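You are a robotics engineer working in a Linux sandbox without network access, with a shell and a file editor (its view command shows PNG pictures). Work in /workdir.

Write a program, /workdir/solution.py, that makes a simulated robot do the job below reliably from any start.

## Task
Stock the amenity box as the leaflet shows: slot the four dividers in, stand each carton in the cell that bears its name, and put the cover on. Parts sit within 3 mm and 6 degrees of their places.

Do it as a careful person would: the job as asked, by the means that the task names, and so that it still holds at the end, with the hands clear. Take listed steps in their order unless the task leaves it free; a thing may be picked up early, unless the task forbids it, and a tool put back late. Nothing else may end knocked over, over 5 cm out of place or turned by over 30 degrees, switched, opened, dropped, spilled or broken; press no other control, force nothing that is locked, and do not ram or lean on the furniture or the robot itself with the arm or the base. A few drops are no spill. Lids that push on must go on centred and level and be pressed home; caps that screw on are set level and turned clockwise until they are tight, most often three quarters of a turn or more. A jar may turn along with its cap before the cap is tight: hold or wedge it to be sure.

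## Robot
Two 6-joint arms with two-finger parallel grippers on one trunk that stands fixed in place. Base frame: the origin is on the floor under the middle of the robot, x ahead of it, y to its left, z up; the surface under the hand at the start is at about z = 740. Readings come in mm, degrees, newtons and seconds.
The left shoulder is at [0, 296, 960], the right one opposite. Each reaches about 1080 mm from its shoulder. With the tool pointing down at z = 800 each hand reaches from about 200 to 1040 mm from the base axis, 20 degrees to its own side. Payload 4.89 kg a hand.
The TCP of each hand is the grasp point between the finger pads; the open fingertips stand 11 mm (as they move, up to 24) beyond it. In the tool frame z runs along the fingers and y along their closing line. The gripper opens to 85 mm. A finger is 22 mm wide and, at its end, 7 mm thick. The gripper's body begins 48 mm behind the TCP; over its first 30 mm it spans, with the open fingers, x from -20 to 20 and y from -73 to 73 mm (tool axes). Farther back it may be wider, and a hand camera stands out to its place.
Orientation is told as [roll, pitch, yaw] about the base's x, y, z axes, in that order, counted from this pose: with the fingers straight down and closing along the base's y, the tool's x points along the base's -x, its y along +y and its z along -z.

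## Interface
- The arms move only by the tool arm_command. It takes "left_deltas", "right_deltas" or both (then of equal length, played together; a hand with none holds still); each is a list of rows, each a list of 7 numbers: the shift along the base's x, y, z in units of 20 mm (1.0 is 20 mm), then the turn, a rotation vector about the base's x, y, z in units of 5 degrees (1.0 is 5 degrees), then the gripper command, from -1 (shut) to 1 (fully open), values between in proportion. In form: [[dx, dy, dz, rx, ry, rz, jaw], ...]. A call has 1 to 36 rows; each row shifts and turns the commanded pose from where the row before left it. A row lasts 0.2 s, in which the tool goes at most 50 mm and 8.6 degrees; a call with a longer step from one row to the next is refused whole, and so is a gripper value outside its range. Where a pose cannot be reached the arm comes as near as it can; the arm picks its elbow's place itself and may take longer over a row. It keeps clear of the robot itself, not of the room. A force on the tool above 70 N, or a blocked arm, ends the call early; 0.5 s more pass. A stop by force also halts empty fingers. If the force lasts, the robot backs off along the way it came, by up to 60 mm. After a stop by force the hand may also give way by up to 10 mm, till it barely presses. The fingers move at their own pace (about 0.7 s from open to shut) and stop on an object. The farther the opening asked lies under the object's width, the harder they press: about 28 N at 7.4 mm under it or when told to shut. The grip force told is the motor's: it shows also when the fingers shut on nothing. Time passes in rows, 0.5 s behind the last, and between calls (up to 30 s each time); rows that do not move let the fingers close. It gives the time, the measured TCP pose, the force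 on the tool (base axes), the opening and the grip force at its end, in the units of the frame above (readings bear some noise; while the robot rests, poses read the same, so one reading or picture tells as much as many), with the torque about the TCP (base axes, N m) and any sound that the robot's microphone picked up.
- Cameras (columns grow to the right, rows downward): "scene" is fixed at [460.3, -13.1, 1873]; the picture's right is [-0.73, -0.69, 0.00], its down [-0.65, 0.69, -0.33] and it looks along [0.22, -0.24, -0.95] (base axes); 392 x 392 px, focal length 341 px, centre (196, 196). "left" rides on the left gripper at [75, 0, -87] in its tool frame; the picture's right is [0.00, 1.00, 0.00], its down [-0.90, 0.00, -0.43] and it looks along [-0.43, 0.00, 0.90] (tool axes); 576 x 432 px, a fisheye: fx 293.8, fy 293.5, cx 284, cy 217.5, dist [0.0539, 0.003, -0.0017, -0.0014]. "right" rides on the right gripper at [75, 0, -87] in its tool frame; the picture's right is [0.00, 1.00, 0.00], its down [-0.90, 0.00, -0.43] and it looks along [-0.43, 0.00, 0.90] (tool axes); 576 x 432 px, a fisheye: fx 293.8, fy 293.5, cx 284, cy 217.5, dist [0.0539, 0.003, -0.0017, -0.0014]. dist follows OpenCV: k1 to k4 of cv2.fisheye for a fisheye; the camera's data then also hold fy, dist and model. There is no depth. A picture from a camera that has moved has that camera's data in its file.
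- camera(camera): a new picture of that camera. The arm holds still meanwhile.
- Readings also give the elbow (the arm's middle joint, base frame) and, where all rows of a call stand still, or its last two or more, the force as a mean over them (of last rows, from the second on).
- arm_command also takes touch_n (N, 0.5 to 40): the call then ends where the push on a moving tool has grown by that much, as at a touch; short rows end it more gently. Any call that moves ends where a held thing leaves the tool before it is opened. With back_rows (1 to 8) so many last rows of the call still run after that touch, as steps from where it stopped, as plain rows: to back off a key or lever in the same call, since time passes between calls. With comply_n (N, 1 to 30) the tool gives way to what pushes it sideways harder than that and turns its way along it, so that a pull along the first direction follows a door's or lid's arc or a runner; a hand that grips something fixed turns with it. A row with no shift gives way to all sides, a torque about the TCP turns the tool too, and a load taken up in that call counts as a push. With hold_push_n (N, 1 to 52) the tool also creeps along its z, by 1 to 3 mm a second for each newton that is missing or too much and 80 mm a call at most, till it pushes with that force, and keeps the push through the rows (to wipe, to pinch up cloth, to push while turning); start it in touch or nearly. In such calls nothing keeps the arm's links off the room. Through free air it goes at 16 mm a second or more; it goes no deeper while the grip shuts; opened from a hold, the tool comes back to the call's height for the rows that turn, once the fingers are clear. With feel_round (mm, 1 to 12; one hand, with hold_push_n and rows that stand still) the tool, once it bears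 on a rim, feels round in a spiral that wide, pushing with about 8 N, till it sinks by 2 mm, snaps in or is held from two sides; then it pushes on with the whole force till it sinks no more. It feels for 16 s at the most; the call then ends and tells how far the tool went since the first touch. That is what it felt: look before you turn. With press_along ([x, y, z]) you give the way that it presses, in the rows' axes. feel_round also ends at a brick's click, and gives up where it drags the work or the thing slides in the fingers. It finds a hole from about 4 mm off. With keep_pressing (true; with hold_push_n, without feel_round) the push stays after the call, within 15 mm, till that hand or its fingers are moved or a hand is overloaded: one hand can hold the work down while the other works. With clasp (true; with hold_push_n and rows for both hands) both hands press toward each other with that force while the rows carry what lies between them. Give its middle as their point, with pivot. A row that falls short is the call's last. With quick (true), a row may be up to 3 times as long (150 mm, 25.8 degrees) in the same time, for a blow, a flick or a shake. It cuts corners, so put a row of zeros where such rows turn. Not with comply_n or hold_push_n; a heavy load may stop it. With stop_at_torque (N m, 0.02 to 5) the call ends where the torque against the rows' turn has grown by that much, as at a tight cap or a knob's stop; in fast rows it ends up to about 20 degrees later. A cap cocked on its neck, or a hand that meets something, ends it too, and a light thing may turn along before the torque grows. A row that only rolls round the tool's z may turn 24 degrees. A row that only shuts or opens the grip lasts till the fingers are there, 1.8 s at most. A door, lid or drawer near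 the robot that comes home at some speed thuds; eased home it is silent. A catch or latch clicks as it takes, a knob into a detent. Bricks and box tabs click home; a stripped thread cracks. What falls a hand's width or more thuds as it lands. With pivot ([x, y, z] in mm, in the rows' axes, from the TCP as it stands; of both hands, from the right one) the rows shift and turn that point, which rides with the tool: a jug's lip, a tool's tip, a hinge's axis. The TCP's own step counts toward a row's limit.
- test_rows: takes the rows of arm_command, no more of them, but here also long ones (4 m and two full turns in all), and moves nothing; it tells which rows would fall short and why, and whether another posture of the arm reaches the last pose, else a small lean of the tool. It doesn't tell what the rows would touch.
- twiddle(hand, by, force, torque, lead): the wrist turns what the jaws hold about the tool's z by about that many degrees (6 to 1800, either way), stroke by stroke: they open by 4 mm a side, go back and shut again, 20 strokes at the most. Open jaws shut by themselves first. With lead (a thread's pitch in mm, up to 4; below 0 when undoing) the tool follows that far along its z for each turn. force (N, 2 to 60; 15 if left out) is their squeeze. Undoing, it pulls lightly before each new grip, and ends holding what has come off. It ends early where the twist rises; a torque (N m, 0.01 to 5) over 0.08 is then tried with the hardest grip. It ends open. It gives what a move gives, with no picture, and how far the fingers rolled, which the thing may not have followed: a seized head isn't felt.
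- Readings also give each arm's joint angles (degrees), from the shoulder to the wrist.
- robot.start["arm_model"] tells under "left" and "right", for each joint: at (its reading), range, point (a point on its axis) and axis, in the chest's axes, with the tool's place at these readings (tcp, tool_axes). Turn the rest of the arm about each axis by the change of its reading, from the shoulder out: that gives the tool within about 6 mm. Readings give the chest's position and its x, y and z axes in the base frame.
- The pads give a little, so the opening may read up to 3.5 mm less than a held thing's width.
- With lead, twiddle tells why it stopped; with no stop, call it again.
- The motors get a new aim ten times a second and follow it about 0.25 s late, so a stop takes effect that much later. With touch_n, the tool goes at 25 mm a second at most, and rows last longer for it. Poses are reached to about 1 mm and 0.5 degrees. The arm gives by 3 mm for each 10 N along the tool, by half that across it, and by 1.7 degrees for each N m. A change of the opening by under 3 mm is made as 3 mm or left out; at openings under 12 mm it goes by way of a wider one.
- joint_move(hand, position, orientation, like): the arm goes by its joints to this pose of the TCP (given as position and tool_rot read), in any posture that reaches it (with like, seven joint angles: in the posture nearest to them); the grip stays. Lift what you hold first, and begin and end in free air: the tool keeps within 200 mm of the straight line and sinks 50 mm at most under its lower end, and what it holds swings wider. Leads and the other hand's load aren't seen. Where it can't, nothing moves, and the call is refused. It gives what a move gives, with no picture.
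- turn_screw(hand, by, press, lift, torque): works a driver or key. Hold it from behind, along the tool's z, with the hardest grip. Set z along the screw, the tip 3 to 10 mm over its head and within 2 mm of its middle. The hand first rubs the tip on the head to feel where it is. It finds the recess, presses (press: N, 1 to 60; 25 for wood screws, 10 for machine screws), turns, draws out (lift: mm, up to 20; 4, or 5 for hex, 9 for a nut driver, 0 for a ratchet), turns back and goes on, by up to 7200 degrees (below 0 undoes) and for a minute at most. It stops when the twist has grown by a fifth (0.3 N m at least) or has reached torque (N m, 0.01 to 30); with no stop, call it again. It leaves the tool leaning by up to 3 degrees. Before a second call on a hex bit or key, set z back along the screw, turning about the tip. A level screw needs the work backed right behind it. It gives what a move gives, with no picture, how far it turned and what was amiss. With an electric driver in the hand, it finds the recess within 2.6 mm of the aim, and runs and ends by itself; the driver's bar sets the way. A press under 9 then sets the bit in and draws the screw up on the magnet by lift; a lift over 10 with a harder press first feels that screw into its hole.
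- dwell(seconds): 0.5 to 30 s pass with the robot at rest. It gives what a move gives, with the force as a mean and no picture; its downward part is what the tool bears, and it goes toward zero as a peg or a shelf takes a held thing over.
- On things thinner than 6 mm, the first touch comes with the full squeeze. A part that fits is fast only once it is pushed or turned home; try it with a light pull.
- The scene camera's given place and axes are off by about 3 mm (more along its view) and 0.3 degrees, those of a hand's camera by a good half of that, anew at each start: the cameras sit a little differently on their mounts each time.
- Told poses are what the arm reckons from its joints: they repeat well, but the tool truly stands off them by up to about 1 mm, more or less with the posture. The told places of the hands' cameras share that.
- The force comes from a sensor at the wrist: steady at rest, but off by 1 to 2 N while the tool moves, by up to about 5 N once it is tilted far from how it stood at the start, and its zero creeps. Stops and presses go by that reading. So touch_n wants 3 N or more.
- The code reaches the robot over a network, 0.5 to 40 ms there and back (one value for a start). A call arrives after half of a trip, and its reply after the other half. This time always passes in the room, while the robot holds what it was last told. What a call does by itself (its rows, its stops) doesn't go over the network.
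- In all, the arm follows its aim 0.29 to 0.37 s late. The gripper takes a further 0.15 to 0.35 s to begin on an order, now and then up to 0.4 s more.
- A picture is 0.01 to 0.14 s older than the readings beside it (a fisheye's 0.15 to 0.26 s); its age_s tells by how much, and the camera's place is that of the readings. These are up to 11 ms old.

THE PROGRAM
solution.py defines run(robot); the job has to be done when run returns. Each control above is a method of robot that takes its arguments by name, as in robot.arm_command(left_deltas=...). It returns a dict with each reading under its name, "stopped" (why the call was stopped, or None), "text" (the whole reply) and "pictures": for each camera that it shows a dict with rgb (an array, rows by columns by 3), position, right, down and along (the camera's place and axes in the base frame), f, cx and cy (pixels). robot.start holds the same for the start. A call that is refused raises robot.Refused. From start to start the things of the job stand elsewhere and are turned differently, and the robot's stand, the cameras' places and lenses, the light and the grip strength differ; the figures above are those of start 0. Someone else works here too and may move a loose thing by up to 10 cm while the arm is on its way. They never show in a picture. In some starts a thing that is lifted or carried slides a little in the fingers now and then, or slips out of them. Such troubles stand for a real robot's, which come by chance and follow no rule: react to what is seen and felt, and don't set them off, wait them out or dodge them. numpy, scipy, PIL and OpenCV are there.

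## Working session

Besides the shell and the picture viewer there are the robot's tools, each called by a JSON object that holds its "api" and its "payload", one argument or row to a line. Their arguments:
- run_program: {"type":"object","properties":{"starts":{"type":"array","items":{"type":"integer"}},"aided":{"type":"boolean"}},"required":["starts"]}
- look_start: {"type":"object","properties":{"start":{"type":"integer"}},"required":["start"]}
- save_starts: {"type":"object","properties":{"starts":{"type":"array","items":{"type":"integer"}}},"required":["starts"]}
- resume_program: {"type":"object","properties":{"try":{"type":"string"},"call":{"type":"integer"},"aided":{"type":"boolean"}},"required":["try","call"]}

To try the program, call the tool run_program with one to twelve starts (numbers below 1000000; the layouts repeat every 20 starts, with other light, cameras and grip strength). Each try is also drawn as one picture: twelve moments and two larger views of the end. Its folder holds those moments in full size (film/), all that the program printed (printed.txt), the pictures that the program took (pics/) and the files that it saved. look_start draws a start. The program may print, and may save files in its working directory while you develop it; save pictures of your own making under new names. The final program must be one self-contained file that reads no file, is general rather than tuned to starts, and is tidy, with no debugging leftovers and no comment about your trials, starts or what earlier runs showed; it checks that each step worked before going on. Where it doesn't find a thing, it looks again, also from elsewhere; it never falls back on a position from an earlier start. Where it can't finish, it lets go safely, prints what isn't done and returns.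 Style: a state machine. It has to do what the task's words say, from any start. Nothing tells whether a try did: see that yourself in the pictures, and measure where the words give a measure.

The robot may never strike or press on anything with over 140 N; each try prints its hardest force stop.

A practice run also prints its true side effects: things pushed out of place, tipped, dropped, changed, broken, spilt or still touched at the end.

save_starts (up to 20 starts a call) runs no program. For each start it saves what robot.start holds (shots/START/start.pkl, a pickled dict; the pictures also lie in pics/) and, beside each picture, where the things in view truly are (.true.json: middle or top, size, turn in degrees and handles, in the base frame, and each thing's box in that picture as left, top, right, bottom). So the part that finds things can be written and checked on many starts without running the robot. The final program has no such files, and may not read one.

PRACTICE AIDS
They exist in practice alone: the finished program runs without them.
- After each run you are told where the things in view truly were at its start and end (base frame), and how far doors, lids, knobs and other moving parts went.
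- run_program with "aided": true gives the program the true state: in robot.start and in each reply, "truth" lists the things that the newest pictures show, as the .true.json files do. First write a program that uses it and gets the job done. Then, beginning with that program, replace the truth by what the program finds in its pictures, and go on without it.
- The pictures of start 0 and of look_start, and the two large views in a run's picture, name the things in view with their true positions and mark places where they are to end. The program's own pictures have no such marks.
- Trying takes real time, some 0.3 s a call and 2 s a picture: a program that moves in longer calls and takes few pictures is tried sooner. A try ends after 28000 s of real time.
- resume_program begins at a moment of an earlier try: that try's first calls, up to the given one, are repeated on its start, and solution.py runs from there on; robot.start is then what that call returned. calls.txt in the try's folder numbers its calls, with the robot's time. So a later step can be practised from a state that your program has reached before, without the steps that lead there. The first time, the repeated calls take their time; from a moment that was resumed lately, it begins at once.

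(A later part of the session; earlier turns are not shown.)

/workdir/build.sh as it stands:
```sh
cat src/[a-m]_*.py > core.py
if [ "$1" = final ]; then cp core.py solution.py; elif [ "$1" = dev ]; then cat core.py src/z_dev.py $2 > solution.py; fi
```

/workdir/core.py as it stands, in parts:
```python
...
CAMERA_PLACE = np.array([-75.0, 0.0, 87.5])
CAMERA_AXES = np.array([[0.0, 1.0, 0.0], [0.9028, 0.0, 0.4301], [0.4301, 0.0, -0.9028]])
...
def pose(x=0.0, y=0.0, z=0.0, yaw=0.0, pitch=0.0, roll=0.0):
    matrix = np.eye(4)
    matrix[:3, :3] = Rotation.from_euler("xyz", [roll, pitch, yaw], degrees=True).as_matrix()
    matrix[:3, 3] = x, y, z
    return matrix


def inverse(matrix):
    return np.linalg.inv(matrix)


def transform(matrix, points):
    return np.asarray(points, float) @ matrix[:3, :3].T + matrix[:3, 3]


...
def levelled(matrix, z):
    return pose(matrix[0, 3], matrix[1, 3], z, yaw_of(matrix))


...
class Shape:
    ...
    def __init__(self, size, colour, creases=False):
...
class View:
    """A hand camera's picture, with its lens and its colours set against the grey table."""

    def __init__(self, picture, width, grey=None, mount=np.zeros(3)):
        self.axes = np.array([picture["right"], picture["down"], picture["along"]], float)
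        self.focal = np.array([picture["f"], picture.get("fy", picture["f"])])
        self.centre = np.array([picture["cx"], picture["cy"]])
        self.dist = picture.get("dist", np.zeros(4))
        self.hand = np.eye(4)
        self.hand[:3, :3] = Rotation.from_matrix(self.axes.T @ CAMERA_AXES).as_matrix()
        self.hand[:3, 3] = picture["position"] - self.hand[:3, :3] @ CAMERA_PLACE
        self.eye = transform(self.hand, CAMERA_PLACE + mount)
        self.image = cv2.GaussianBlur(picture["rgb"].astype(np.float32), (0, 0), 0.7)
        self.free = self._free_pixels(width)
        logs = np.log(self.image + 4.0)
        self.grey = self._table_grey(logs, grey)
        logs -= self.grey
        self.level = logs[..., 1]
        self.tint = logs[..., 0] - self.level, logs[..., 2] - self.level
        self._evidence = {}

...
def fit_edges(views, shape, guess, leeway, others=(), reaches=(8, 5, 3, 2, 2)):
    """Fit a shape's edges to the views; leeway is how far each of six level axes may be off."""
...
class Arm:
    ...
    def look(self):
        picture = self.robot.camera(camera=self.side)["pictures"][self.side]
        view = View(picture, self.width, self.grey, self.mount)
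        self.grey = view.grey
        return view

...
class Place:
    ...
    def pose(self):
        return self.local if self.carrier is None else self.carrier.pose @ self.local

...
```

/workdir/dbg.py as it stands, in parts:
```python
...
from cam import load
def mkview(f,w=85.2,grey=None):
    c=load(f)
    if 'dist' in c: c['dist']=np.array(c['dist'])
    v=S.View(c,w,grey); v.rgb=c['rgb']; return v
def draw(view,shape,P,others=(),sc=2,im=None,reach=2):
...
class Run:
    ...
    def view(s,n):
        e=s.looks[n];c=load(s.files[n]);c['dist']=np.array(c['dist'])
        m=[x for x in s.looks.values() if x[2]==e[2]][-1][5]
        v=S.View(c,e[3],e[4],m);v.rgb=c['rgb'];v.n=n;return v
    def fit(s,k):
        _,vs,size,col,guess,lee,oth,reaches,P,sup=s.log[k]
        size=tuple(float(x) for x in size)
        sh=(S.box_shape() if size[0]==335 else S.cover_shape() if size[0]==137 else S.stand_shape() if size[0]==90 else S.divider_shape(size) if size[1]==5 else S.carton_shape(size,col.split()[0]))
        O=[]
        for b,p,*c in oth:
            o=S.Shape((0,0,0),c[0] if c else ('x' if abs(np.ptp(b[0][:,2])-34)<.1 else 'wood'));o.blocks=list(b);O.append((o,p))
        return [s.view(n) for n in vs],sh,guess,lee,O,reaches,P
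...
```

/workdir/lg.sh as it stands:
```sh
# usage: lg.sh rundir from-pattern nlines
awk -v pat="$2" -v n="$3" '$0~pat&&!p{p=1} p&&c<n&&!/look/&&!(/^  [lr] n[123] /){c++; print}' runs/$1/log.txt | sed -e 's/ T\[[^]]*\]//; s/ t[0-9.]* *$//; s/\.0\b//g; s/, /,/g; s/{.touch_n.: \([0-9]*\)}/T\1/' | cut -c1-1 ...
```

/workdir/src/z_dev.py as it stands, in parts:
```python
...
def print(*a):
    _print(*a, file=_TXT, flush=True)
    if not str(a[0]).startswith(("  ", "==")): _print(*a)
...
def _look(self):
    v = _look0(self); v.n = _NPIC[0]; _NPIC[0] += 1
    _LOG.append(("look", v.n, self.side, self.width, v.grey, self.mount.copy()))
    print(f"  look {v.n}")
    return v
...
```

```bash
cd /workdir; sh lg.sh 022_start30 "on_choose second long" 24 | cut -c1-130; echo; for s in 33 35; do grep -B14 -m1 "on_carry dental kit carton -> SET_DOWN" runs/022_start$s/log.txt | cut -c1-140; done; grep -B8 -m1 "on_carry shower cap carton -> SET_DOWN" runs/022_start22/log.txt | cut -c1-140
```

```text
== on_choose second long divider -> APPROACH
  plan (0,'left',-70,0,0,10,7,0,0)
  l n17  -> 522.6 474 826 -28.6 0 0.2 F[1.3,-0.8,-0.2] w18.8 g0
  truth [([695,52,755],-84,0),([584,442,756],-28,0),([713,53,758],-84,0)]
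  fit#42 v[8] 90 wood sup 0.92 n72 at 554.3 386 739.7 -28.5 0 -0 d [-0.6,0.2,-0.3,-0,0,0.1] sx 0.42
  fit#43 v[8] 90 wood sup 0.89 n49 at 558.6 393.7 739.7 -28.5 0 -0 d [-0.5,-0,-0.3,-0,0,0.1] sx 0.44
  fit#44 v[8] 90 wood sup 0.94 n76 at 554.3 385.3 739.1 -28.5 0 -0 d [-0.2,8.6,-0.9,-0,0,0] sx 0.41
  fit#45 v[8] 90 wood sup 0.75 n56 at 555.2 385.6 739.4 -27.2 0 -0 d [-8.6,0.3,-0.6,-0,0,1.3] sx 0.54
  fit#46 v[8] 90 wood sup 0.80 n63 at 554.3 386.4 740 -28.5 0 -0 d [8.2,0.5,0,-0,0,0] sx 0.42
  plan (0,'left',-70,0,0,10,7,0,0)
  l n4  -> 522 473.4 798.6 -28.6 0.1 0 F[0.2,-0.8,0.1] w18.8 g0
  truth [([695,52,755],-84,0),([584,442,756],-28,0),([713,53,758],-84,0)]
  fit#49 v[9] 90 wood sup 0.96 n50 at 554.2 385.4 739.4 -28.3 0 -0 d [-0.2,-0,-0.6,-0,0,0.2] sx 0.46
  fit#50 v[9] 90 wood sup 0.94 n49 at 558.5 393.3 739.4 -28.3 0.1 -0 d [-0.2,-0,-0.6,-0,0.1,0.2] sx 0.48
  fit#51 v[9] 90 wood sup 0.43 n46 at 549.9 377.5 739.5 -28.4 0 -0 d [-0.2,-0,-0.5,-0,0,0.1] sx 0.46
  fit#52 v[9] 90 wood sup 0.96 n50 at 554.5 385.2 739.1 -28.3 0 -0 d [-8.9,-0,-0.9,-0,0,0.1] sx 0.45
  fit#53 v[9] 90 wood sup 0.26 n16 at 550.9 387.9 740.3 -30.4 -0 0 d [4.7,0.6,0.3,0,-0,-1.9] sx 0.81
  discover stand v[9] False 
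== on_approach second long divider -> SEARCH
  l n9  -> 543.6 385 939.6 -0.3 -0.1 0 F[0.5,0.7,-0.8] w85.1 g0.2
  truth [([695,52,755],-84,0),([584,442,756],-28,0),([713,53,758],-84,0)]
  discover stand v[10] True 553.9 385.6 740 -28.5 0 0
== on_search second long divider -> CHOOSE
== on_choose second long divider -> APPROACH

  r n9 {'touch_n': 6.0} -> 891.5 -327.8 787.5 -28.2 -0.3 -0.2 F[0.3, 0.2, 0.1] T[-0.06, 0.05, 0.01] w36.0 g0.1 t351.7 
  r n4  -> 891.5 -327.8 787.5 -28.2 -0.3 -0.2 F[0.1, -0.1, 0.3] T[0.0, 0.03, 0.02] w21.4 g11.8 t353.5 
  r n7  -> 891.3 -328.1 837.3 -28.2 -0.3 -0.2 F[0.0, 0.3, -0.6] T[-0.04, 0.0, -0.03] w21.4 g11.9 t355.5 
== on_grasp dental kit carton -> CARRY
  r n17  -> 666.8 -48.0 837.4 -92.4 0.0 -0.3 F[-0.1, 0.1, -0.4] T[-0.04, -0.05, 0.03] w21.4 g11.3 t359.5 
  truth [([704.0, -49.0, 755.0], -92.0, 0), ([703.0, -49.0, 764.0], -93.0, 0), ([667.0, -48.0, 807.0], -92.0, 0), ([496.0, -240.0, 757.0], 1
  look 42
  held True at 666.6 -47.8 807.6 87.7 -1.1 0.3 d [0.4, -0.0, 0.8, 0.0, -1.2, 0.0]
  fit#299 v[42] 335 wood sup 1.00 n147 at 703.7 -49.3 739.4 -92.5 0.0 -0.0 d [0.3, 0.0, -0.6, -0.0, 0.0, -0.1] sx 1.24
  fit#300 v[42] 335 wood sup 0.00 n0 at 712.7 -49.5 739.9 -92.5 -0.0 0.0 d [0.2, 0.0, -0.1, 0.0, -0.0, -0.2] sx 0.10
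  fit#301 v[42] 335 wood sup 0.13 n11 at 697.5 -48.8 739.9 -92.6 -0.0 -0.0 d [0.1, 2.8, -0.1, -0.0, -0.0, -0.2] sx 0.09
  fit#302 v[42] 335 wood sup 0.91 n144 at 703.3 -58.8 739.4 -92.4 0.0 -0.0 d [0.8, 0.0, -0.6, -0.0, 0.0, -0.1] sx 0.48
  fit#303 v[42] 335 wood sup 0.93 n141 at 704.0 -40.7 739.5 -92.5 0.0 -0.0 d [0.7, 0.0, -0.5, -0.0, 0.0, -0.1] sx 0.34
  discover box v[42] False 
== on_carry dental kit carton -> SET_DOWN
  r n9 {'touch_n': 6.0} -> 877.7 -292.8 787.8 -44.0 0.3 -0.1 F[0.0, -0.5, 1.2] T[0.07, 0.03, 0.01] w36.1 g0.1 t387.9 
  r n4  -> 877.7 -292.8 787.8 -44.0 0.2 -0.1 F[-0.1, -0.3, 1.1] T[0.04, 0.0, 0.0] w21.6 g8.8 t389.8 
  r n7  -> 878.0 -292.8 837.8 -44.0 0.3 -0.1 F[0.3, -0.4, 0.2] T[0.05, 0.08, -0.02] w21.6 g8.4 t391.9 
== on_grasp dental kit carton -> CARRY
  r n19  -> 604.8 8.4 837.2 -87.8 0.3 -0.1 F[0.5, 0.0, 0.9] T[0.02, 0.08, 0.01] w21.6 g8.3 t396.4 
  truth [([642.0, 9.0, 755.0], -88.0, 0), ([605.0, 8.0, 806.0], 92.0, 0), ([642.0, 9.0, 764.0], -88.0, 0), ([410.0, -281.0, 757.0], -57.0, 0
  look 43
  held True at 604.5 7.8 805.5 92.0 -0.0 0.1 d [-1.4, 0.1, -1.0, -0.0, 0.3, -0.2]
  fit#324 v[43] 335 wood sup 0.99 n146 at 641.2 8.8 739.2 -88.5 0.1 -0.0 d [0.2, -0.5, -0.8, -0.0, 0.1, -0.0] sx 1.32
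  fit#325 v[43] 335 wood sup 0.00 n0 at 651.8 9.0 740.1 -88.9 0.0 -0.0 d [0.3, 1.1, 0.1, -0.0, 0.0, -0.4] sx 0.10
  fit#326 v[43] 335 wood sup 0.04 n4 at 636.5 8.7 740.0 -88.9 0.0 0.0 d [0.2, 3.8, 0.0, 0.0, 0.0, -0.4] sx 0.10
  fit#327 v[43] 335 wood sup 0.87 n143 at 641.4 -0.4 739.2 -88.5 0.1 -0.0 d [0.5, -0.5, -0.8, -0.0, 0.1, -0.0] sx 0.41
  fit#328 v[43] 335 wood sup 0.87 n149 at 641.0 15.8 739.2 -88.5 0.1 -0.0 d [2.3, -0.5, -0.8, -0.0, 0.1, -0.0] sx 0.29
  discover box v[43] False 
== on_carry dental kit carton -> SET_DOWN
  r n4  -> 993.4 -355.9 787.5 103.5 0.0 -12.1 F[-0.7, -0.3, 0.3] T[0.02, -0.08, 0.02] w22.8 g18.0 t345.5 
  r n7  -> 993.5 -355.6 836.8 103.5 0.0 -12.1 F[-0.3, 0.0, -1.0] T[0.03, -0.07, 0.01] w22.8 g17.7 t347.5 
== on_grasp shower cap carton -> CARRY
  r n30  -> 744.9 33.1 837.7 92.5 -0.3 -0.1 F[0.0, -0.2, -0.1] T[0.04, 0.02, 0.0] w22.8 g18.1 t354.2 
  truth [([785.0, -85.0, 755.0], -88.0, 0), ([743.0, 32.0, 807.0], -88.0, 9)]
  look 32
  held False at 745.3 33.4 807.3 92.5 -0.3 -0.0 d [0.0, 0.0, 0.0, 0.0, 0.0, 0.0]
  fit#271 v[32] 335 wood sup 0.97 n326 at 786.0 -84.3 740.0 -87.7 -0.0 -0.3 d [-1.1, -0.1, 0.0, -0.3, -0.0, -0.1] sx 0.09
== on_carry shower cap carton -> SET_DOWN
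```

```bash
cd /workdir; python3 - <<'E'
import glob,re
for d in sorted(glob.glob('runs/0[12][0-9]_*/log.txt')):
    if d<'runs/018': continue
    L=open(d).read().split('\n');plan=None
    for i,l in enumerate(L):
        if l.startswith('  plan ('): plan=eval(l[7:].replace('np.float64',''))
        if l.startswith('  held') and plan and (plan[4] or abs(plan[3])>8) and 'carton' in ' '.join(L[i:i+12]):
            print(d[5:17],plan[2:7],L[i-2][8:][:150] if 0 else re.findall(r'80\d\.0\], [-\d.]+, (\d+)',L[i-2]),l[2:].split(' at')[0],l.split(' d ')[1], re.findall(r'w[\d.]+ g[\d.]+',L[i-3]))
E
sh lg.sh 022_start22 "on_set_down shower" 14 | cut -c1-140; grep -n -A22 -m1 "on_insert dental kit carton -> CARRY" runs/022_start32/log.txt | cut -c1-150 | grep -v -E "look|n[123] " ; grep -B9 -m1 "on_insert dental kit carton -> CARRY" runs/022_start32/log.txt | cut -c1-170
```

```text
018_start24/ (8.0, 0.0, 6.0, 10.0, 7.0) ['6'] held False [0.0, 0.0, 0.0, 0.0, 0.0, 0.0] ['w22.5 g8.6']
018_start24/ (8.0, 0.0, 6.0, 10.0, 7.0) ['6'] held False [0.0, 0.0, 0.0, 0.0, 0.0, 0.0] ['w22.5 g9.6']
018_start24/ (8.0, 0.0, 6.0, 10.0, 7.0) ['6'] held False [0.0, 0.0, 0.0, 0.0, 0.0, 0.0] ['w22.5 g9.3']
018_start24/ (8.0, 0.0, 6.0, 10.0, 7.0) ['6'] held False [0.0, 0.0, 0.0, 0.0, 0.0, 0.0] ['w22.8 g11.1']
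018_start24/ (8.0, 0.0, 6.0, 10.0, 7.0) [] held True [-0.2, 0.0, 4.3, -0.0, 1.0, -0.3] ['w21.6 g9.4']
022_start22/ (0.0, 0.0, -12.0, 10.0, 7.0) ['9'] held False [0.0, 0.0, 0.0, 0.0, 0.0, 0.0] ['w22.8 g18.1']
022_start22/ (-16.0, 0.0, -6.0, 10.0, 7.0) ['5'] held True [-0.3, -0.2, 0.7, -0.1, 0.8, -1.4] ['w22.3 g13.7']
022_start32/ (-20.0, 0.0, -12.0, 10.0, 7.0) ['12'] held True [-0.8, 0.3, 5.9, -0.0, 1.0, -0.2] ['w22.7 g14.4']
022_start32/ (-20.0, 0.0, -12.0, 10.0, 7.0) ['11'] held True [-0.9, 0.2, 4.3, -0.0, 2.0, -0.2] ['w22.7 g14.4']
== on_set_down shower cap carton -> CHOOSE
== on_choose shower cap carton -> APPROACH
  plan (0,'right',-16,0,-6,10,7,180,0)
  r n41  -> 954.1 -343.4 831.7 116.6 0.3 -6 F[-0.5,-0.5,-0.2] w36 g0
  truth [([785,-85,755],-88,0),([953,-324,757],117,0)]
  fit#274 v[33] 55 blue sup 0.90 n76 at 952.9 -323.6 739.1 -62.9 -0.2 0.1 d [-1.9,0.6,0.3,-0,0,0.1] sx 0.32
  plan (0,'right',-16,0,-6,10,7,180,0)
  r n4  -> 956.4 -339.6 804.8 117.1 0.3 -6 F[-0.3,-0.2,-0.2] w36 g0.1
  truth [([785,-85,755],-88,0),([953,-324,757],117,0)]
  fit#277 v[34] 55 blue sup 0.86 n72 at 952.7 -323.7 739 -62.7 -0.2 0.1 d [0,-0.3,0.1,-0,0,0.2] sx 0.33
== on_approach shower cap carton -> GRASP
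  r n10 T6 -> 958.4 -338.3 787.1 117.1 0.3 -6 F[-0.5,-0.5,0.3] w36 g0.1
  r n4  -> 958.4 -338.4 787.3 117.1 0.3 -6 F[-0.3,0,0.3] w22.3 g14.6
  r n7  -> 958.2 -338.7 837.6 117.1 0.3 -5.9 F[-0.3,-0.2,-1] w22.3 g15
435:== on_insert dental kit carton -> CARRY
436-  r n4  -> 734.3 -30.3 830.8 91.8 -0.8 0.0 F[-0.4, -0.3, -0.9] T[0.06, -0.08, -0.01] w22.7 g14.4 t398.0 
437-  truth [([770.0, -10.0, 755.0], -89.0, 0), ([771.0, -10.0, 764.0], -89.0, 0), ([732.0, -10.0, 800.0], -88.0, 11), ([776.0, -462.0, 757.0], -19.0,
439-  held True at 733.8 -10.2 804.6 91.5 1.3 0.0 d [-0.9, 0.2, 4.3, -0.0, 2.0, -0.2]
440-  fit#321 v[43] 335 wood sup 0.94 n249 at 770.3 -9.4 739.3 -88.6 -0.0 0.0 d [0.2, -0.1, -0.7, 0.0, -0.0, 0.0] sx 0.16
441-== on_carry dental kit carton -> INSERT
444-  r n30 {'touch_n': 5.0} -> 734.1 -31.3 796.8 91.7 -1.8 -0.1 F[-0.6, 0.3, 0.9] T[-0.06, -0.07, 0.0] w22.7 g14.5 t405.8 STOP
445-  r n6  -> 733.9 -31.2 832.0 91.8 -1.9 -0.1 F[0.3, -1.0, -2.1] T[0.13, 0.02, -0.01] w22.7 g14.9 t407.7 
446-== on_insert dental kit carton -> SET_DOWN
447-  r n17  -> 974.5 -318.8 857.3 68.7 -2.2 -0.3 F[0.4, -0.1, -1.3] T[0.01, 0.05, 0.02] w22.7 g14.4 t411.5 
448-  r n41 {'touch_n': 5.0} -> 973.9 -318.8 788.9 68.7 -2.2 -0.3 F[0.5, -0.5, 0.3] T[0.06, -0.03, 0.03] w22.4 g13.6 t419.4 STOP
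449-  r n4  -> 973.8 -318.9 788.9 68.7 -2.2 -0.3 F[-0.2, -0.7, -0.4] T[0.08, -0.05, 0.03] w35.6 g0.0 t421.4 
450-  r n6  -> 974.3 -318.8 828.8 68.7 -2.2 -0.3 F[0.1, -0.4, -1.3] T[0.06, -0.01, 0.0] w35.6 g0.1 t423.3 
451-== on_set_down dental kit carton -> CHOOSE
452-== on_choose dental kit carton -> APPROACH
453-  plan (0.0, 'right', 0.0, 0.0, -6.0, 10.0, 7.0, 0.0, 180.0)
454-  r n5  -> 974.0 -296.8 838.1 68.4 -0.3 -6.1 F[-0.2, -1.1, -0.6] T[0.17, -0.05, 0.02] w35.6 g0.3 t425.0 
455-  truth [([770.0, -10.0, 755.0], -88.0, 0), ([771.0, -10.0, 764.0], -89.0, 0), ([979.0, -298.0, 757.0], -111.0, 0), ([776.0, -462.0, 757.0], -19.0
457-  fit#324 v[44] 160 green sup 0.79 n133 at 978.7 -297.6 745.7 69.0 -0.2 -0.3 d [0.9, 3.3, -0.3, -0.0, -0.0, 0.5] sx 0.29
  look 42
  held True at 731.8 -11.1 812.8 91.0 0.9 0.3 d [-0.8, 0.3, 5.9, -0.0, 1.0, -0.2]
  fit#303 v[42] 335 wood sup 0.94 n278 at 770.3 -9.3 739.3 -88.6 -0.0 0.0 d [-0.2, 0.5, -0.7, 0.0, -0.0, 0.0] sx 0.14
== on_carry dental kit carton -> INSERT
  r n1  -> 733.4 -30.5 827.3 91.8 -0.7 -0.0 F[0.0, -0.3, -0.4] T[0.05, 0.0, 0.0] w22.7 g15.0 t387.0 
  r n2  -> 733.6 -29.8 827.4 91.8 -0.8 0.0 F[-0.5, -0.8, -0.2] T[0.13, -0.09, -0.01] w22.7 g15.5 t388.1 
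  r n2  -> 734.3 -30.6 827.3 91.8 -0.8 0.0 F[-0.4, -0.7, -0.4] T[0.1, -0.09, 0.02] w22.7 g15.3 t389.2 
  r n30 {'touch_n': 5.0} -> 734.3 -30.1 796.9 91.8 -0.7 -0.1 F[0.1, -0.7, 0.4] T[0.1, -0.01, 0.0] w22.7 g14.5 t394.6 STOP
  r n6  -> 734.3 -30.2 830.9 91.8 -0.8 -0.1 F[-0.6, -0.6, -1.3] T[0.09, -0.12, -0.01] w22.7 g14.4 t396.5 
== on_insert dental kit carton -> CARRY
```

```bash
cd /workdir; grep -B7 -A60 -m1 "on_grasp sewing kit carton -> SEARCH" runs/022_start38/log.txt | grep -v -E "look|fit#" | sed -e 's/ T\[[^]]*\]//; s/ t[0-9.]* *$//; s/\.0\b//g; s/, /,/g; s/{.touch_n.: \([0-9]*\)}/T\1/' | cut -c1-140; python3 - <<'E'
import sys; sys.path.insert(0,'/workdir')
from dbg import *
R=Run('022_start38');l=None
for n in sorted(R.truth):
    t=[(t['centre'],t['yaw'],t['tilt']) for t in R.truth[n] if 'ear' in t['name']]
    if t and t!=l: print(n,t);l=t
E
```

```text
== on_approach sewing kit carton -> GRASP
  r n1  -> 736.7 -226.2 813.7 -87.1 0.1 -0.2 F[-0.1,0,-0.1] w26 g0
  r n10 T6 -> 736.9 -226.1 799.1 -87.1 0.1 -0.2 F[-0.1,0.4,0.5] w26 g0 t773.5 STOP
  r n4  -> 736.5 -226.1 829 -87.1 0.1 -0.2 F[-0.7,0.3,-1.3] w26 g0
== on_grasp sewing kit carton -> SEARCH
  r n17  -> 726.5 -226.3 939.4 0.4 0.2 -0.2 F[0.4,0.3,-0.8] w85.2 g0.1
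  truth [([770,-109,755],-88,0),([770,-110,764],-88,0),([733,-111,764],92,0),([737,-228,764],-87,0)]
  discover sewing kit carton v[102] True 737 -234.2 740 92.2 0 0
  judge sewing kit carton False [3.3,0.4,7.5,0.3,0] at 737 -234.2 757 92.2 0 0
== on_search sewing kit carton -> CHOOSE
== on_choose sewing kit carton -> APPROACH
  plan None
== on_approach sewing kit carton -> NUDGE
  plan (0,'right',16,0,0,10,7,180,180)
  r n18  -> 737.1 -233.6 817.8 92.8 -0.1 -0.2 F[0,0.5,-0.4] w0 g32.4
  r n12 T3 -> 737.6 -233.6 805.3 92.8 -0.1 -0.2 F[0,0.6,-0.3] w0 g32.5 t796.2 STOP
  r n12  -> 738.3 -268.5 805.2 92.8 -0.2 -0.2 F[0,0.8,-0.3] w0 g32.3
  r n4  -> 738.3 -268.4 835.3 92.8 -0.1 -0.2 F[0,0.1,-0.8] w0 g32.4
== on_nudge sewing kit carton -> SEARCH
  r n18  -> 727.1 -268 940.5 0.4 -0.2 -0.2 F[-0.3,0.2,-1.2] w85.2 g0.1
  truth [([770,-109,755],-88,0),([770,-110,764],-88,0),([733,-111,764],92,0),([737,-228,764],-87,0)]
  discover sewing kit carton v[103] True 737 -228.3 740 90.7 0 0
  judge sewing kit carton False [2.2,0.6,7.5,1.3,0] at 737 -228.3 757 90.7 0 0
== on_search sewing kit carton -> CHOOSE
== on_choose sewing kit carton -> APPROACH
  plan None
== on_approach sewing kit carton -> NUDGE
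  plan (0,'right',16,8,0,6,7,180,180)
  r n18  -> 737.2 -227.7 819.3 90.8 0 0 F[-0.2,0,-0.5] w0 g23.5
  r n13 T3 -> 737.2 -227.8 805.1 90.8 0.1 0 F[-0.4,0.9,0.1] w0 g31.2 t823.9 STOP
  r n12  -> 736.9 -262.5 805.4 90.8 0 0 F[-0.1,0.2,0.1] w0 g24
  r n4  -> 737.1 -262.5 835.1 90.8 0 0 F[-0.3,0.5,-0.9] w0 g24.1
== on_nudge sewing kit carton -> SEARCH
  r n18  -> 726.1 -262.6 939.9 0.8 -0.1 -0.2 F[-0.9,0.3,-0.9] w84.8 g0
  truth [([770,-109,755],-88,0),([770,-110,764],-88,0),([733,-111,764],92,0),([737,-228,764],-87,0)]
  discover sewing kit carton v[104] False 
  r n7  -> 666.1 -172.1 940.4 0.8 -0.1 -0.2 F[0,-0.5,-1.1] w84.8 g0
  truth [([770,-109,755],-88,0),([770,-110,764],-88,0),([733,-111,764],92,0),([737,-228,764],-87,0)]
  r n10  -> 665.9 -352.6 939.9 0.8 -0.1 -0.2 F[-0.4,0.5,-0.2] w84.8 g0
  truth [([770,-109,755],-88,0),([770,-110,764],-88,0),([733,-111,764],92,0),([737,-228,764],-87,0)]
  r n9  -> 806.5 -262.2 940 0.8 -0.1 -0.2 F[-0.2,0.4,-0.3] w84.8 g0.1
  truth [([770,-109,755],-88,0),([770,-110,764],-88,0),([733,-111,764],92,0),([737,-228,764],-87,0)]
  discover sewing kit carton v[104,105,106,107] False 
  find_fallen sewing kit carton v[104,105,106,107] True 737.9 -228.8 747.1 92.1 -0.2 -5.3
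  judge sewing kit carton False [1.8,2,0.4,0.1,5.3] at 736.3 -229 764.1 92.1 -0.2 -5.3
== on_search sewing kit carton -> CHOOSE
== on_choose sewing kit carton -> APPROACH
  plan (0,'right',0,0,0,6,2.5,180,180)
  r n17  -> 728.5 -229 839.6 -87.3 0.3 5.2 F[-0.8,0.4,0] w27.2 g0.2
  truth [([770,-109,755],-88,0),([770,-110,764],-88,0),([733,-111,764],92,0),([737,-228,764],-87,0)]
0 [([901.0, -113.0, 757.0], 28.0, 0)]
78 [([774.0, -225.0, 807.0], 92.0, 0)]
79 [([774.0, -231.0, 764.0], 92.0, 0)]
82 [([774.0, -232.0, 806.0], 92.0, 1)]
83 [([774.0, -228.0, 764.0], 93.0, 0)]
99 [([772.0, -227.0, 764.0], 92.0, 0)]
111 [([771.0, -228.0, 764.0], 92.0, 0)]
115 [([770.0, -228.0, 764.0], 92.0, 0)]
```

```bash
cd /workdir; grep -B22 -m1 "judge dental" runs/022_start23/log.txt | grep -v -E "look" | sed -e 's/ T\[[^]]*\]//; s/ t[0-9.]* *$//; s/\.0\b//g; s/, /,/g; s/{.touch_n.: \([0-9]*\)}/T\1/' | cut -c1-140;  grep -B20 -m1 "judge cover" runs/022_start23/log.txt | grep -v -E "look" | sed -e 's/ T\[[^]]*\]//; s/ t[0-9.]* *$//; s/\.0\b//g; s/, /,/g; s/{.touch_n.: \([0-9]*\)}/T\1/' | cut -c1-140; for d in runs/022*; do grep judge $d/log.txt | grep -v divider | sed -e 's/.*\(True\|False\) \[\([^,]*\), \([^,]*\),.*/\2,\3/' | tr '\n' ' '; echo; done
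```

```text
  r n7  -> 404.2 -279.4 837.2 -5.6 -0.7 -0.1 F[0.4,0.9,0.6] w21.8 g15.7
== on_grasp dental kit carton -> CARRY
  r n19  -> 591 -50.6 837.4 -90.2 -0.6 0.2 F[0.6,0.3,0.8] w21.8 g15.4
  truth [([589,-49,755],-90,0),([591,-49,807],-90,1),([722,-143,757],86,0),([438,-519,757],-103,0)]
  held True at 591.1 -49.7 807.9 89.9 -0.9 -0.2 d [2.2,0.4,0.5,-0,-1.6,0.1]
  fit#324 v[50] 335 wood sup 0.84 n204 at 590.1 -51.2 740.7 -90.4 -0 -0.2 d [0.3,-0.5,0.7,-0.2,-0,0.1] sx 0.08
  fit#325 v[50] 335 wood sup 0.06 n16 at 603.6 -51.2 739.9 -90.4 -0 0 d [0.2,4,-0.1,0,-0,0.1] sx 0.09
  fit#326 v[50] 335 wood sup 0.39 n83 at 576.2 -51 739.9 -90.4 -0 -0 d [0.3,-5.4,-0.1,-0,-0,0] sx 0.09
  fit#327 v[50] 335 wood sup 0.79 n196 at 590 -59.5 740.7 -90.4 0 -0.2 d [-0.3,-0.5,0.7,-0.2,0,0.1] sx 0.20
  fit#328 v[50] 335 wood sup 0.82 n209 at 590.1 -43.9 740.7 -90.4 -0 -0.2 d [2,-0.5,0.7,-0.2,-0,0.1] sx 0.22
== on_carry dental kit carton -> INSERT
  r n1  -> 590.6 -52.4 833.5 -90.2 -2.2 -0.1 F[1.1,0.5,0.7] w21.8 g15.4
  r n30 T5 -> 590.5 -52.4 795.4 -90.2 -2.1 -0.1 F[-0.1,-0.1,2.4] w21.8 g15 t459.4 STOP
== on_insert dental kit carton -> RELEASE
  r n4  -> 590.5 -52.4 795.4 -90.2 -2.1 -0.1 F[0.3,0.1,0.7] w28.9 g0.2
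  r n10  -> 590.6 -52.5 835.4 -90.2 -2.1 -0.1 F[0.8,-0.1,0.3] w28.9 g0.1
== on_release dental kit carton -> CHECK
  truth [([589,-49,755],-90,0),([590,-52,764],-90,0),([722,-143,757],86,0),([438,-519,757],-103,0)]
  fit#331 v[51] 335 wood sup 0.87 n255 at 590.4 -51 740.1 -90.4 0.2 -0.3 d [-0.2,0.3,0.1,-0.3,0.2,0] sx 0.07
  fit#332 v[51] 160 green sup 1.00 n142 at 590.6 -52.4 748 -90.3 0.1 -0 d [1.4,0.2,0.5,-0,0.1,0.1] sx 0.18
  judge dental kit carton True [1.4,0.2,0,0.1,0] at 590.6 -52.4 764.5 -90.3 0 0
  r n4  -> 422.7 -33.9 809.9 -5.2 -0.6 -0 F[0.7,0.3,0.6] w22.1 g40.2
  r n7  -> 422.4 -33.5 863 -5.2 -0.6 -0 F[0.1,0.3,-2.4] w22.1 g41
== on_grasp cover -> CARRY
  r n10  -> 625.5 -50.6 862.7 -0.3 -0.7 -0.2 F[0.6,-0.1,-1.8] w22.1 g40.7
  truth [([589,-49,755],-90,0),([624,-50,824],-91,0)]
  held True at 625.9 -51.3 812.4 179.5 -0.1 0.4 d [1.1,0.2,-1.1,0.1,-0.8,-0.2]
  fit#487 v[72] 335 wood sup 0.99 n155 at 590.4 -51.4 739.8 -90.5 0 0 d [1.2,-0.4,-0.2,0,0,-0.1] sx 0.17
== on_carry cover -> INSERT
  r n2  -> 590.3 -50.9 860.4 -0.3 -1.2 -0.1 F[0.7,-0.4,-2.6] w22.1 g40.6
  r n2  -> 590.5 -50.9 859.9 -0.3 -1.1 -0.1 F[0.8,-0.2,-1.9] w22.1 g40.9
  r n2  -> 590.6 -51.1 860.3 -0.3 -1.1 -0.1 F[0.4,-0.5,-2.3] w22.1 g40.3
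  r n32 T5 -> 591 -51.2 817.1 -0.3 -1.1 -0.1 F[0.2,-0.1,-1.5] w22.1 g40.7 t622 STOP
== on_insert cover -> RELEASE
  r n4  -> 591 -51.3 817.1 -0.3 -1.1 -0.1 F[0.1,0.1,1] w28.9 g0
  r n10  -> 590.6 -51.3 856.9 -0.3 -1.1 -0.1 F[0.2,0.1,0] w28.9 g0.1
== on_release cover -> CHECK
  truth [([589,-49,755],-90,0),([590,-51,778],-90,0)]
  fit#490 v[73] 137 wood sup 0.90 n272 at 590.2 -52.2 746.6 -0.4 -0 -0.2 d [-0.2,-0.8,-0.9,-0.2,-0,0.1] sx 0.07
  judge cover True [0.2,0.8,0,0.1,0] at 590.2 -52.2 767.5 -0.4 0 0
0.6,0.7 0.3,0.3 0.6,0.5 1.3,0.5 0.1,0.1 0.6,0.4 1.1,0.0 1.3,0.2 1.4,0.0 0.2,0.4 
1.0,0.1 0.2,0.3 1.1,1.1 0.1,0.3 0.6,0.4 0.5,0.7 93.4,32.2 0.9,0.7 1.1,0.4 0.1,0.2 0.7,1.2 0.1,0.5 0.4,0.2 0.3,0.6 0.1,0.0 0.9,0.2 0.1,0.7 
0.1,0.5 1.3,0.1 0.5,0.3 0.0,0.7 1.4,0.2 0.2,0.3 1.2,0.8 1.1,0.4 406.3,63.2 0.8,0.1 0.2,0.8 
0.2,0.2 0.0,0.4 0.3,0.3 0.6,0.3 0.6,0.6 0.3,0.0 0.2,0.2 0.0,0.6 292.0,30.0 0.2,0.3 0.1,0.5 
1.4,0.3 0.3,0.3 0.1,0.6 0.1,0.6 0.9,0.9 0.6,0.7 2.0,0.1 0.4,0.0 1.7,0.0 0.2,0.6 
1.0,0.3 0.2,0.8 0.3,0.3 0.5,0.2 1.3,0.0 1.4,0.5 0.4,0.1 1.8,0.0 0.2,0.0 0.3,0.4 
0.5,0.4 1.1,0.5 0.6,0.5 0.1,0.7 0.3,0.6 0.3,0.7 1.6,0.3 0.2,0.3 1.2,0.5 0.2,0.1 
1.7,0.4 0.3,0.8 0.8,0.1 0.1,0.2 0.3,0.6 0.7,0.4 0.7,0.5 0.6,0.5 0.6,0.3 0.3,0.2 
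0.2,0.1 1.2,0.0 0.9,0.2 0.1,0.3 0.2,0.3 0.1,0.1 1.4,0.6 0.3,0.1 0.1,0.1 1.0,0.1 
0.8,0.6 0.8,0.5 0.9,0.3 0.3,0.3 0.7,0.5 0.3,0.0 1.1,0.1 1.8,0.1 1.1,0.4 0.3,0.6 
639.0,100.4 0.4,0.3 1.1,0.0 1.2,0.0 0.1,0.5 0.5,0.1 0.1,0.0 0.9,0.2 0.3,0.2 0.2,0.2 0.2,0.6 
2.8,0.5 2.9,1.0 2.1,0.1 4.0,0.9 3.7,0.1 2.6,0.3 4.6,0.1 2.1,0.1 1.8,0.3 1.8,0.5 1.9,0.6 2.1,0.7 2.3,0.3 2.5,0.1 3.6,0.0 1.8,0.4 3.7,0.5 2.5,0.1 2.7,0.0 3.0,0.7 3.3,0.4 2.2,0.6 1.8,2.0 2.3,1.6 2.5,0.5 1.6,0.9 
```

```bash
cd /workdir; cat > t24.py <<'E'
from dbg import *
import sys
from multiprocessing import Pool
def job(d):
    R=Run(d);out={'left':[],'right':[]};seen=set()
    for k,e in enumerate(R.log):
        if e[0]=='fit' and e[2][0]==335 and e[9]>0.8 and e[1][0] not in seen:
            seen.add(e[1][0])
            V,sh,g,lee,O,re,P=R.fit(k)
            f=S.fit_edges(V,sh,S.levelled(P,740),(3,3,3,1,1,3),O,(3,2,2,2))
            H=S.levelled(V[0].hand,0);n=H[:3,:3].T@f.pose[:3,2]
            under=S.transform(S.inverse(f.pose),[*V[0].hand[:2,3],740])
            out[R.looks[e[1][0]][2]].append((-under[2],np.degrees(-n[1]),np.degrees(n[0]),f.spread[2],f.spread[3],f.spread[4]))
    return ' '.join([d[9:]]+['%s n%d dz,roll,pitch %s mad %s'%(s[0],len(o),np.round(np.median(o,0)[:3],2),np.round(1.5*np.median(np.abs(o-np.median(o,0)),0)[:3],2)) for s,o in out.items() if o])
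with Pool(2) as p:
    for l in p.imap(job,sorted(glob.glob('runs/'+sys.argv[1]+'*'))): print(l)
E
time python3 t24.py 022
```

```text
start16 l n10 dz,roll,pitch [-0.42 -0.09  0.04] mad [0.4  0.12 0.09] r n14 dz,roll,pitch [-0.71 -0.14  0.12] mad [0.27 0.42 0.2 ]
start22 l n6 dz,roll,pitch [-1.04 -0.03  0.09] mad [0.31 0.32 0.05] r n26 dz,roll,pitch [ 0.25 -0.05  0.03] mad [0.59 0.28 0.1 ]
start23 l n4 dz,roll,pitch [-0.29 -0.11 -0.16] mad [0.28 0.15 0.19] r n25 dz,roll,pitch [-0.4  -0.03  0.11] mad [0.59 0.56 0.17]
start29 l n9 dz,roll,pitch [-1.16 -0.14  0.11] mad [0.45 0.17 0.19] r n18 dz,roll,pitch [0.75 0.06 0.08] mad [0.46 0.19 0.15]
start30 l n8 dz,roll,pitch [-0.9  -0.17  0.04] mad [0.4  0.41 0.12] r n16 dz,roll,pitch [-1.43  0.24  0.1 ] mad [0.46 0.27 0.14]
start31 l n8 dz,roll,pitch [-0.77  0.05  0.07] mad [0.33 0.2  0.19] r n19 dz,roll,pitch [-0.68 -0.06 -0.1 ] mad [0.44 0.36 0.05]
start32 l n6 dz,roll,pitch [-0.4   0.11  0.04] mad [0.54 0.27 0.17] r n21 dz,roll,pitch [-0.57 -0.04 -0.03] mad [0.6  0.41 0.11]
start33 l n8 dz,roll,pitch [-1.06  0.13  0.39] mad [0.33 0.28 0.04] r n21 dz,roll,pitch [-0.69  0.01  0.08] mad [0.52 0.32 0.19]
start34 l n9 dz,roll,pitch [-0.79  0.    0.15] mad [0.31 0.13 0.18] r n19 dz,roll,pitch [-1.06 -0.54 -0.12] mad [0.59 0.44 0.15]
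start35 l n8 dz,roll,pitch [-0.71  0.3   0.11] mad [0.39 0.22 0.14] r n20 dz,roll,pitch [-0.98 -0.07  0.15] mad [0.34 0.32 0.16]
start37 l n9 dz,roll,pitch [-1.2   0.02  0.09] mad [0.66 0.19 0.27] r n21 dz,roll,pitch [-0.16  0.38  0.05] mad [0.74 0.38 0.29]
start38 l n7 dz,roll,pitch [-0.32  0.09  0.13] mad [0.14 0.17 0.18] r n43 dz,roll,pitch [-1.29 -0.05 -0.16] mad [0.57 0.24 0.08]
real	0m23.861s
user	0m41.269s
sys	0m0.581s
```

```bash
cd /workdir; cp -r src src_v2; python3 - <<'E'
import re
def sub(f,a,b):
    s=open(f).read(); assert s.count(a)==1,(f,a,s.count(a)); open(f,'w').write(s.replace(a,b))
sub('src/c_see.py','''    def __init__(self, picture, width, grey=None, mount=np.zeros(3)):
        self.axes = np.array([picture["right"], picture["down"], picture["along"]], float)
''','''    def __init__(self, picture, hand, width, grey, mount):
        self.hand, self.eye = hand, transform(hand, CAMERA_PLACE + mount)
        self.axes = CAMERA_AXES @ hand[:3, :3].T
''')
sub('src/c_see.py','''        self.hand = np.eye(4)
        self.hand[:3, :3] = Rotation.from_matrix(self.axes.T @ CAMERA_AXES).as_matrix()
        self.hand[:3, 3] = picture["position"] - self.hand[:3, :3] @ CAMERA_PLACE
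        self.eye = transform(self.hand, CAMERA_PLACE + mount)
''','')
sub('src/d_arm.py','View(picture, self.width, self.grey, self.mount)','View(picture, self.pose, self.width, self.grey, self.mount)')
sub('src/z_dev.py','self.mount.copy()))','self.mount.copy(), v.hand))')
sub('dbg.py','''v=S.View(c,e[3],e[4],m)''','''v=S.View(c,e[6] if len(e)>6 else handof(c),e[3],e[4],m)''')
sub('dbg.py','''v=S.View(c,w,grey)''','''v=S.View(c,handof(c),w,grey,np.zeros(3))''')
sub('dbg.py','''def mkview''','''def handof(c):
    H=np.eye(4);H[:3,:3]=S.Rotation.from_matrix(np.array([c['right'],c['down'],c['along']]).T@S.CAMERA_AXES).as_matrix()
    H[:3,3]=c['position']-H[:3,:3]@S.CAMERA_PLACE;return H
def mkview''')
E
grep -n "View(" *.py | grep -v -E "core.py|solution.py"; cat fall.py; python3 -c "
import numpy as np
A=np.array([[0.0, 1.0, 0.0], [0.9028, 0.0, 0.4301], [0.4301, 0.0, -0.9028]]);print(A@A.T,np.linalg.det(A))"; grep -n "measure_held\|\.lean\|\.thin\|\.tips\|grasp.hand" src/*.py | cut -c1-140
```

```text
dbg.py:9:    v=S.View(c,handof(c),w,grey,np.zeros(3)); v.rgb=c['rgb']; return v
dbg.py:34:        v=S.View(c,e[6] if len(e)>6 else handof(c),e[3],e[4],m);v.rgb=c['rgb'];v.n=n;return v
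t6.py:15:        c=load(f);c['dist']=np.array(c['dist']);v=S.View(c,85.2,None,m['left' if 'left' in f else 'right']);v.rgb=c['rgb'];V.append(v)
t_seek.py:7:    return S.View(c,w,grey)
# offline replay of the searches in logged runs
from dbg import *
import sys,time
def cases(prefixes):
    for d in sorted(sum([glob.glob('runs/'+a+'*') for a in prefixes],[])):
        R=Run(d);seen=set()
        for e in R.log:
            if e[0]!='scene' or e[4] is None: continue
            n=e[1]
            if n+3 not in R.looks or any(R.looks[k][3]<80 for k in range(n,n+4)): continue
            key=(e[4],tuple(tuple(np.round(np.array(t['centre'])/6)) for t in R.truth.get(n,[]) if e[2].split()[-2] in t['name']))
            if (e[4],) in seen: continue
            seen.add((e[4],))
            yield d,n,e
def build(d,n,e):
    R=Run(d);Z=S.Scene();things=(Z.leaflet,Z.box,Z.stand,*Z.parts)
    for t,(P,c,seated,home) in zip(things,e[3]):
        if P is not None: t.put(P,{'box':Z.box,'stand':Z.stand}.get(c))
        if t in Z.parts:
            t.seated=seated and c=='box'
            if home is not None and t not in Z.dividers: t.home.put(home)
    Z.box.shape=S.box_shape([(x.shape.size,x.seat.local) for x in Z.dividers if x.seated])
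    part=Z.parts[e[4]];V=[R.view(k) for k in range(n,n+4)]
    key=' '.join(part.name.split()[-2:])
    T={tuple(t['centre']):t for k in range(n,n+4) for t in R.truth.get(k,[]) if key in t['name']}
    oth=[S.transform(o.pose,(0,0,o.shape.size[2]/2)) for o in Z.parts if o is not part and o.known and key in o.name]
    T=[t for t in T.values() if all(np.linalg.norm(o-t['centre'])>7 for o in oth)]
    t=min(T,key=lambda t:np.hypot(*(part.pose[:2,3]-t['centre'][:2]))) if T else None
    return R,Z,part,V,t
def tpose(part,t,sign=1):
    h=part.shape.size[2]
    return S.pose(*t['centre'],t['yaw'],0,sign*t['tilt'])@S.pose(z=-h/2)
def ARMS(d):
    k=int(d.split('start')[1]);k=k if os.path.isdir(f'shots/{k}') else k%20
    class Rb: start=pickle.load(open(f'shots/{k}/start.pkl','rb'))
    return [S.Arm(Rb,'left'),S.Arm(Rb,'right')]
def one(c):
    R,Z,part,V,t=build(*c);t0=time.time();S.DEBUG=[None]
    ok=Z.find(part,V,S.around(part.pose,150.),0.75)
    mid=S.transform(part.pose,(0,0,part.shape.size[2]/2))
    err=np.linalg.norm(mid-t['centre']) if t else -1
    ex=''
    if ok and not part.seated:
        arms=ARMS(c[0]);t1=time.time();g=S.plan_grasp(arms,part,Z.others(part))
        ex=f'{g and (g.face,g.way.arm.side,*g.way[1:])}'
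        if g is None: n=S.plan_nudge(arms,part,Z.others(part));ex+=f' nudge {n and n[2][:2,3].round(0)}'
        ex+=f' {t1-t0:.0f}+{time.time()-t1:.0f}s'
    return f"{c[0][5:]} v{c[1]} {part.name[:12]:12} true {t and (t['centre'],t['yaw'],t['tilt'])} -> {'none' if not ok else 'err %.1f tilt %.0f'%(err,S.tilt_of(part.pose))} {ex}".replace('.0,',',').replace('.0]',']')
if __name__=='__main__':
    from multiprocessing import Pool
    for r in Pool(2).imap(one,list(cases(sys.argv[1:]))): print(r,flush=True)
[[ 1.00000000e+00  0.00000000e+00  0.00000000e+00]
 [ 0.00000000e+00  1.00003385e+00 -1.25537625e-17]
 [ 0.00000000e+00 -1.25537625e-17  1.00003385e+00]] 1.0000338500000001
src/e_plan.py:133:        self.thin = thickness < way.bite
src/e_plan.py:135:        self.tips = (pose(*held.mean(0), roll=face) @ pose(yaw=way.flip)
src/e_plan.py:137:        self.hand = self.tips @ pose(z=tip_reach(self.width))
src/e_plan.py:141:        tips = self.part.pose @ self.tips
src/e_plan.py:142:        lean = -angles_of(tips)[2] if self.thin else self.way.lean
src/e_plan.py:194:                arms, offsets, part.pitches, part.leans, part.bites, part.margins,
src/e_plan.py:197:                      + 1.5 * abs(way.lean) + 0.25 * (abs(way.offset) - abs(offsets[0]))
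src/e_plan.py:212:        hands = [taking] if face else [taking, part.seat.pose @ pose(yaw=way.turn) @ grasp.hand]
src/e_plan.py:218:        path = [backed(taking, distance) for distance in (3.0 * grasp.thin, 15.0, 40.0)]
src/e_plan.py:220:        cost += 5.0 * max(0.0, (2.5 if grasp.thin else 4.0) - gap)
src/f_job.py:144:    def measure_held(self, grasp, view):
src/f_job.py:148:            guess = view.hand @ inverse(grasp.hand) @ pose(x=slide)
src/f_job.py:357:        touched = arm.feel(backed(goal, -5.0 if grasp.thin else 0.0), force=6.0)
src/f_job.py:358:        if grasp.thin:
src/f_job.py:360:            grasp.hand = grasp.hand @ pose(z=min(0.0, arm.pose[2, 3] - goal[2, 3]))
src/f_job.py:380:        scene.measure_held(self.grasp, giver.look())
src/f_job.py:410:            measured = scene.measure_held(self.grasp, view)
src/f_job.py:426:        part.local = inverse(grasp.hand) @ pose(x=(grasp.hand @ part.local)[0, 3])
src/z_dev.py:53:_mh0 = Scene.measure_held
src/z_dev.py:58:    print(f"  held {ok} at {_f(P @ pose(z=part.shape.size[2] / 2))} d {np.round(step_of(grasp.hand @ part.local), 1).tolist(
src/z_dev.py:60:Scene.measure_held = _mh
```

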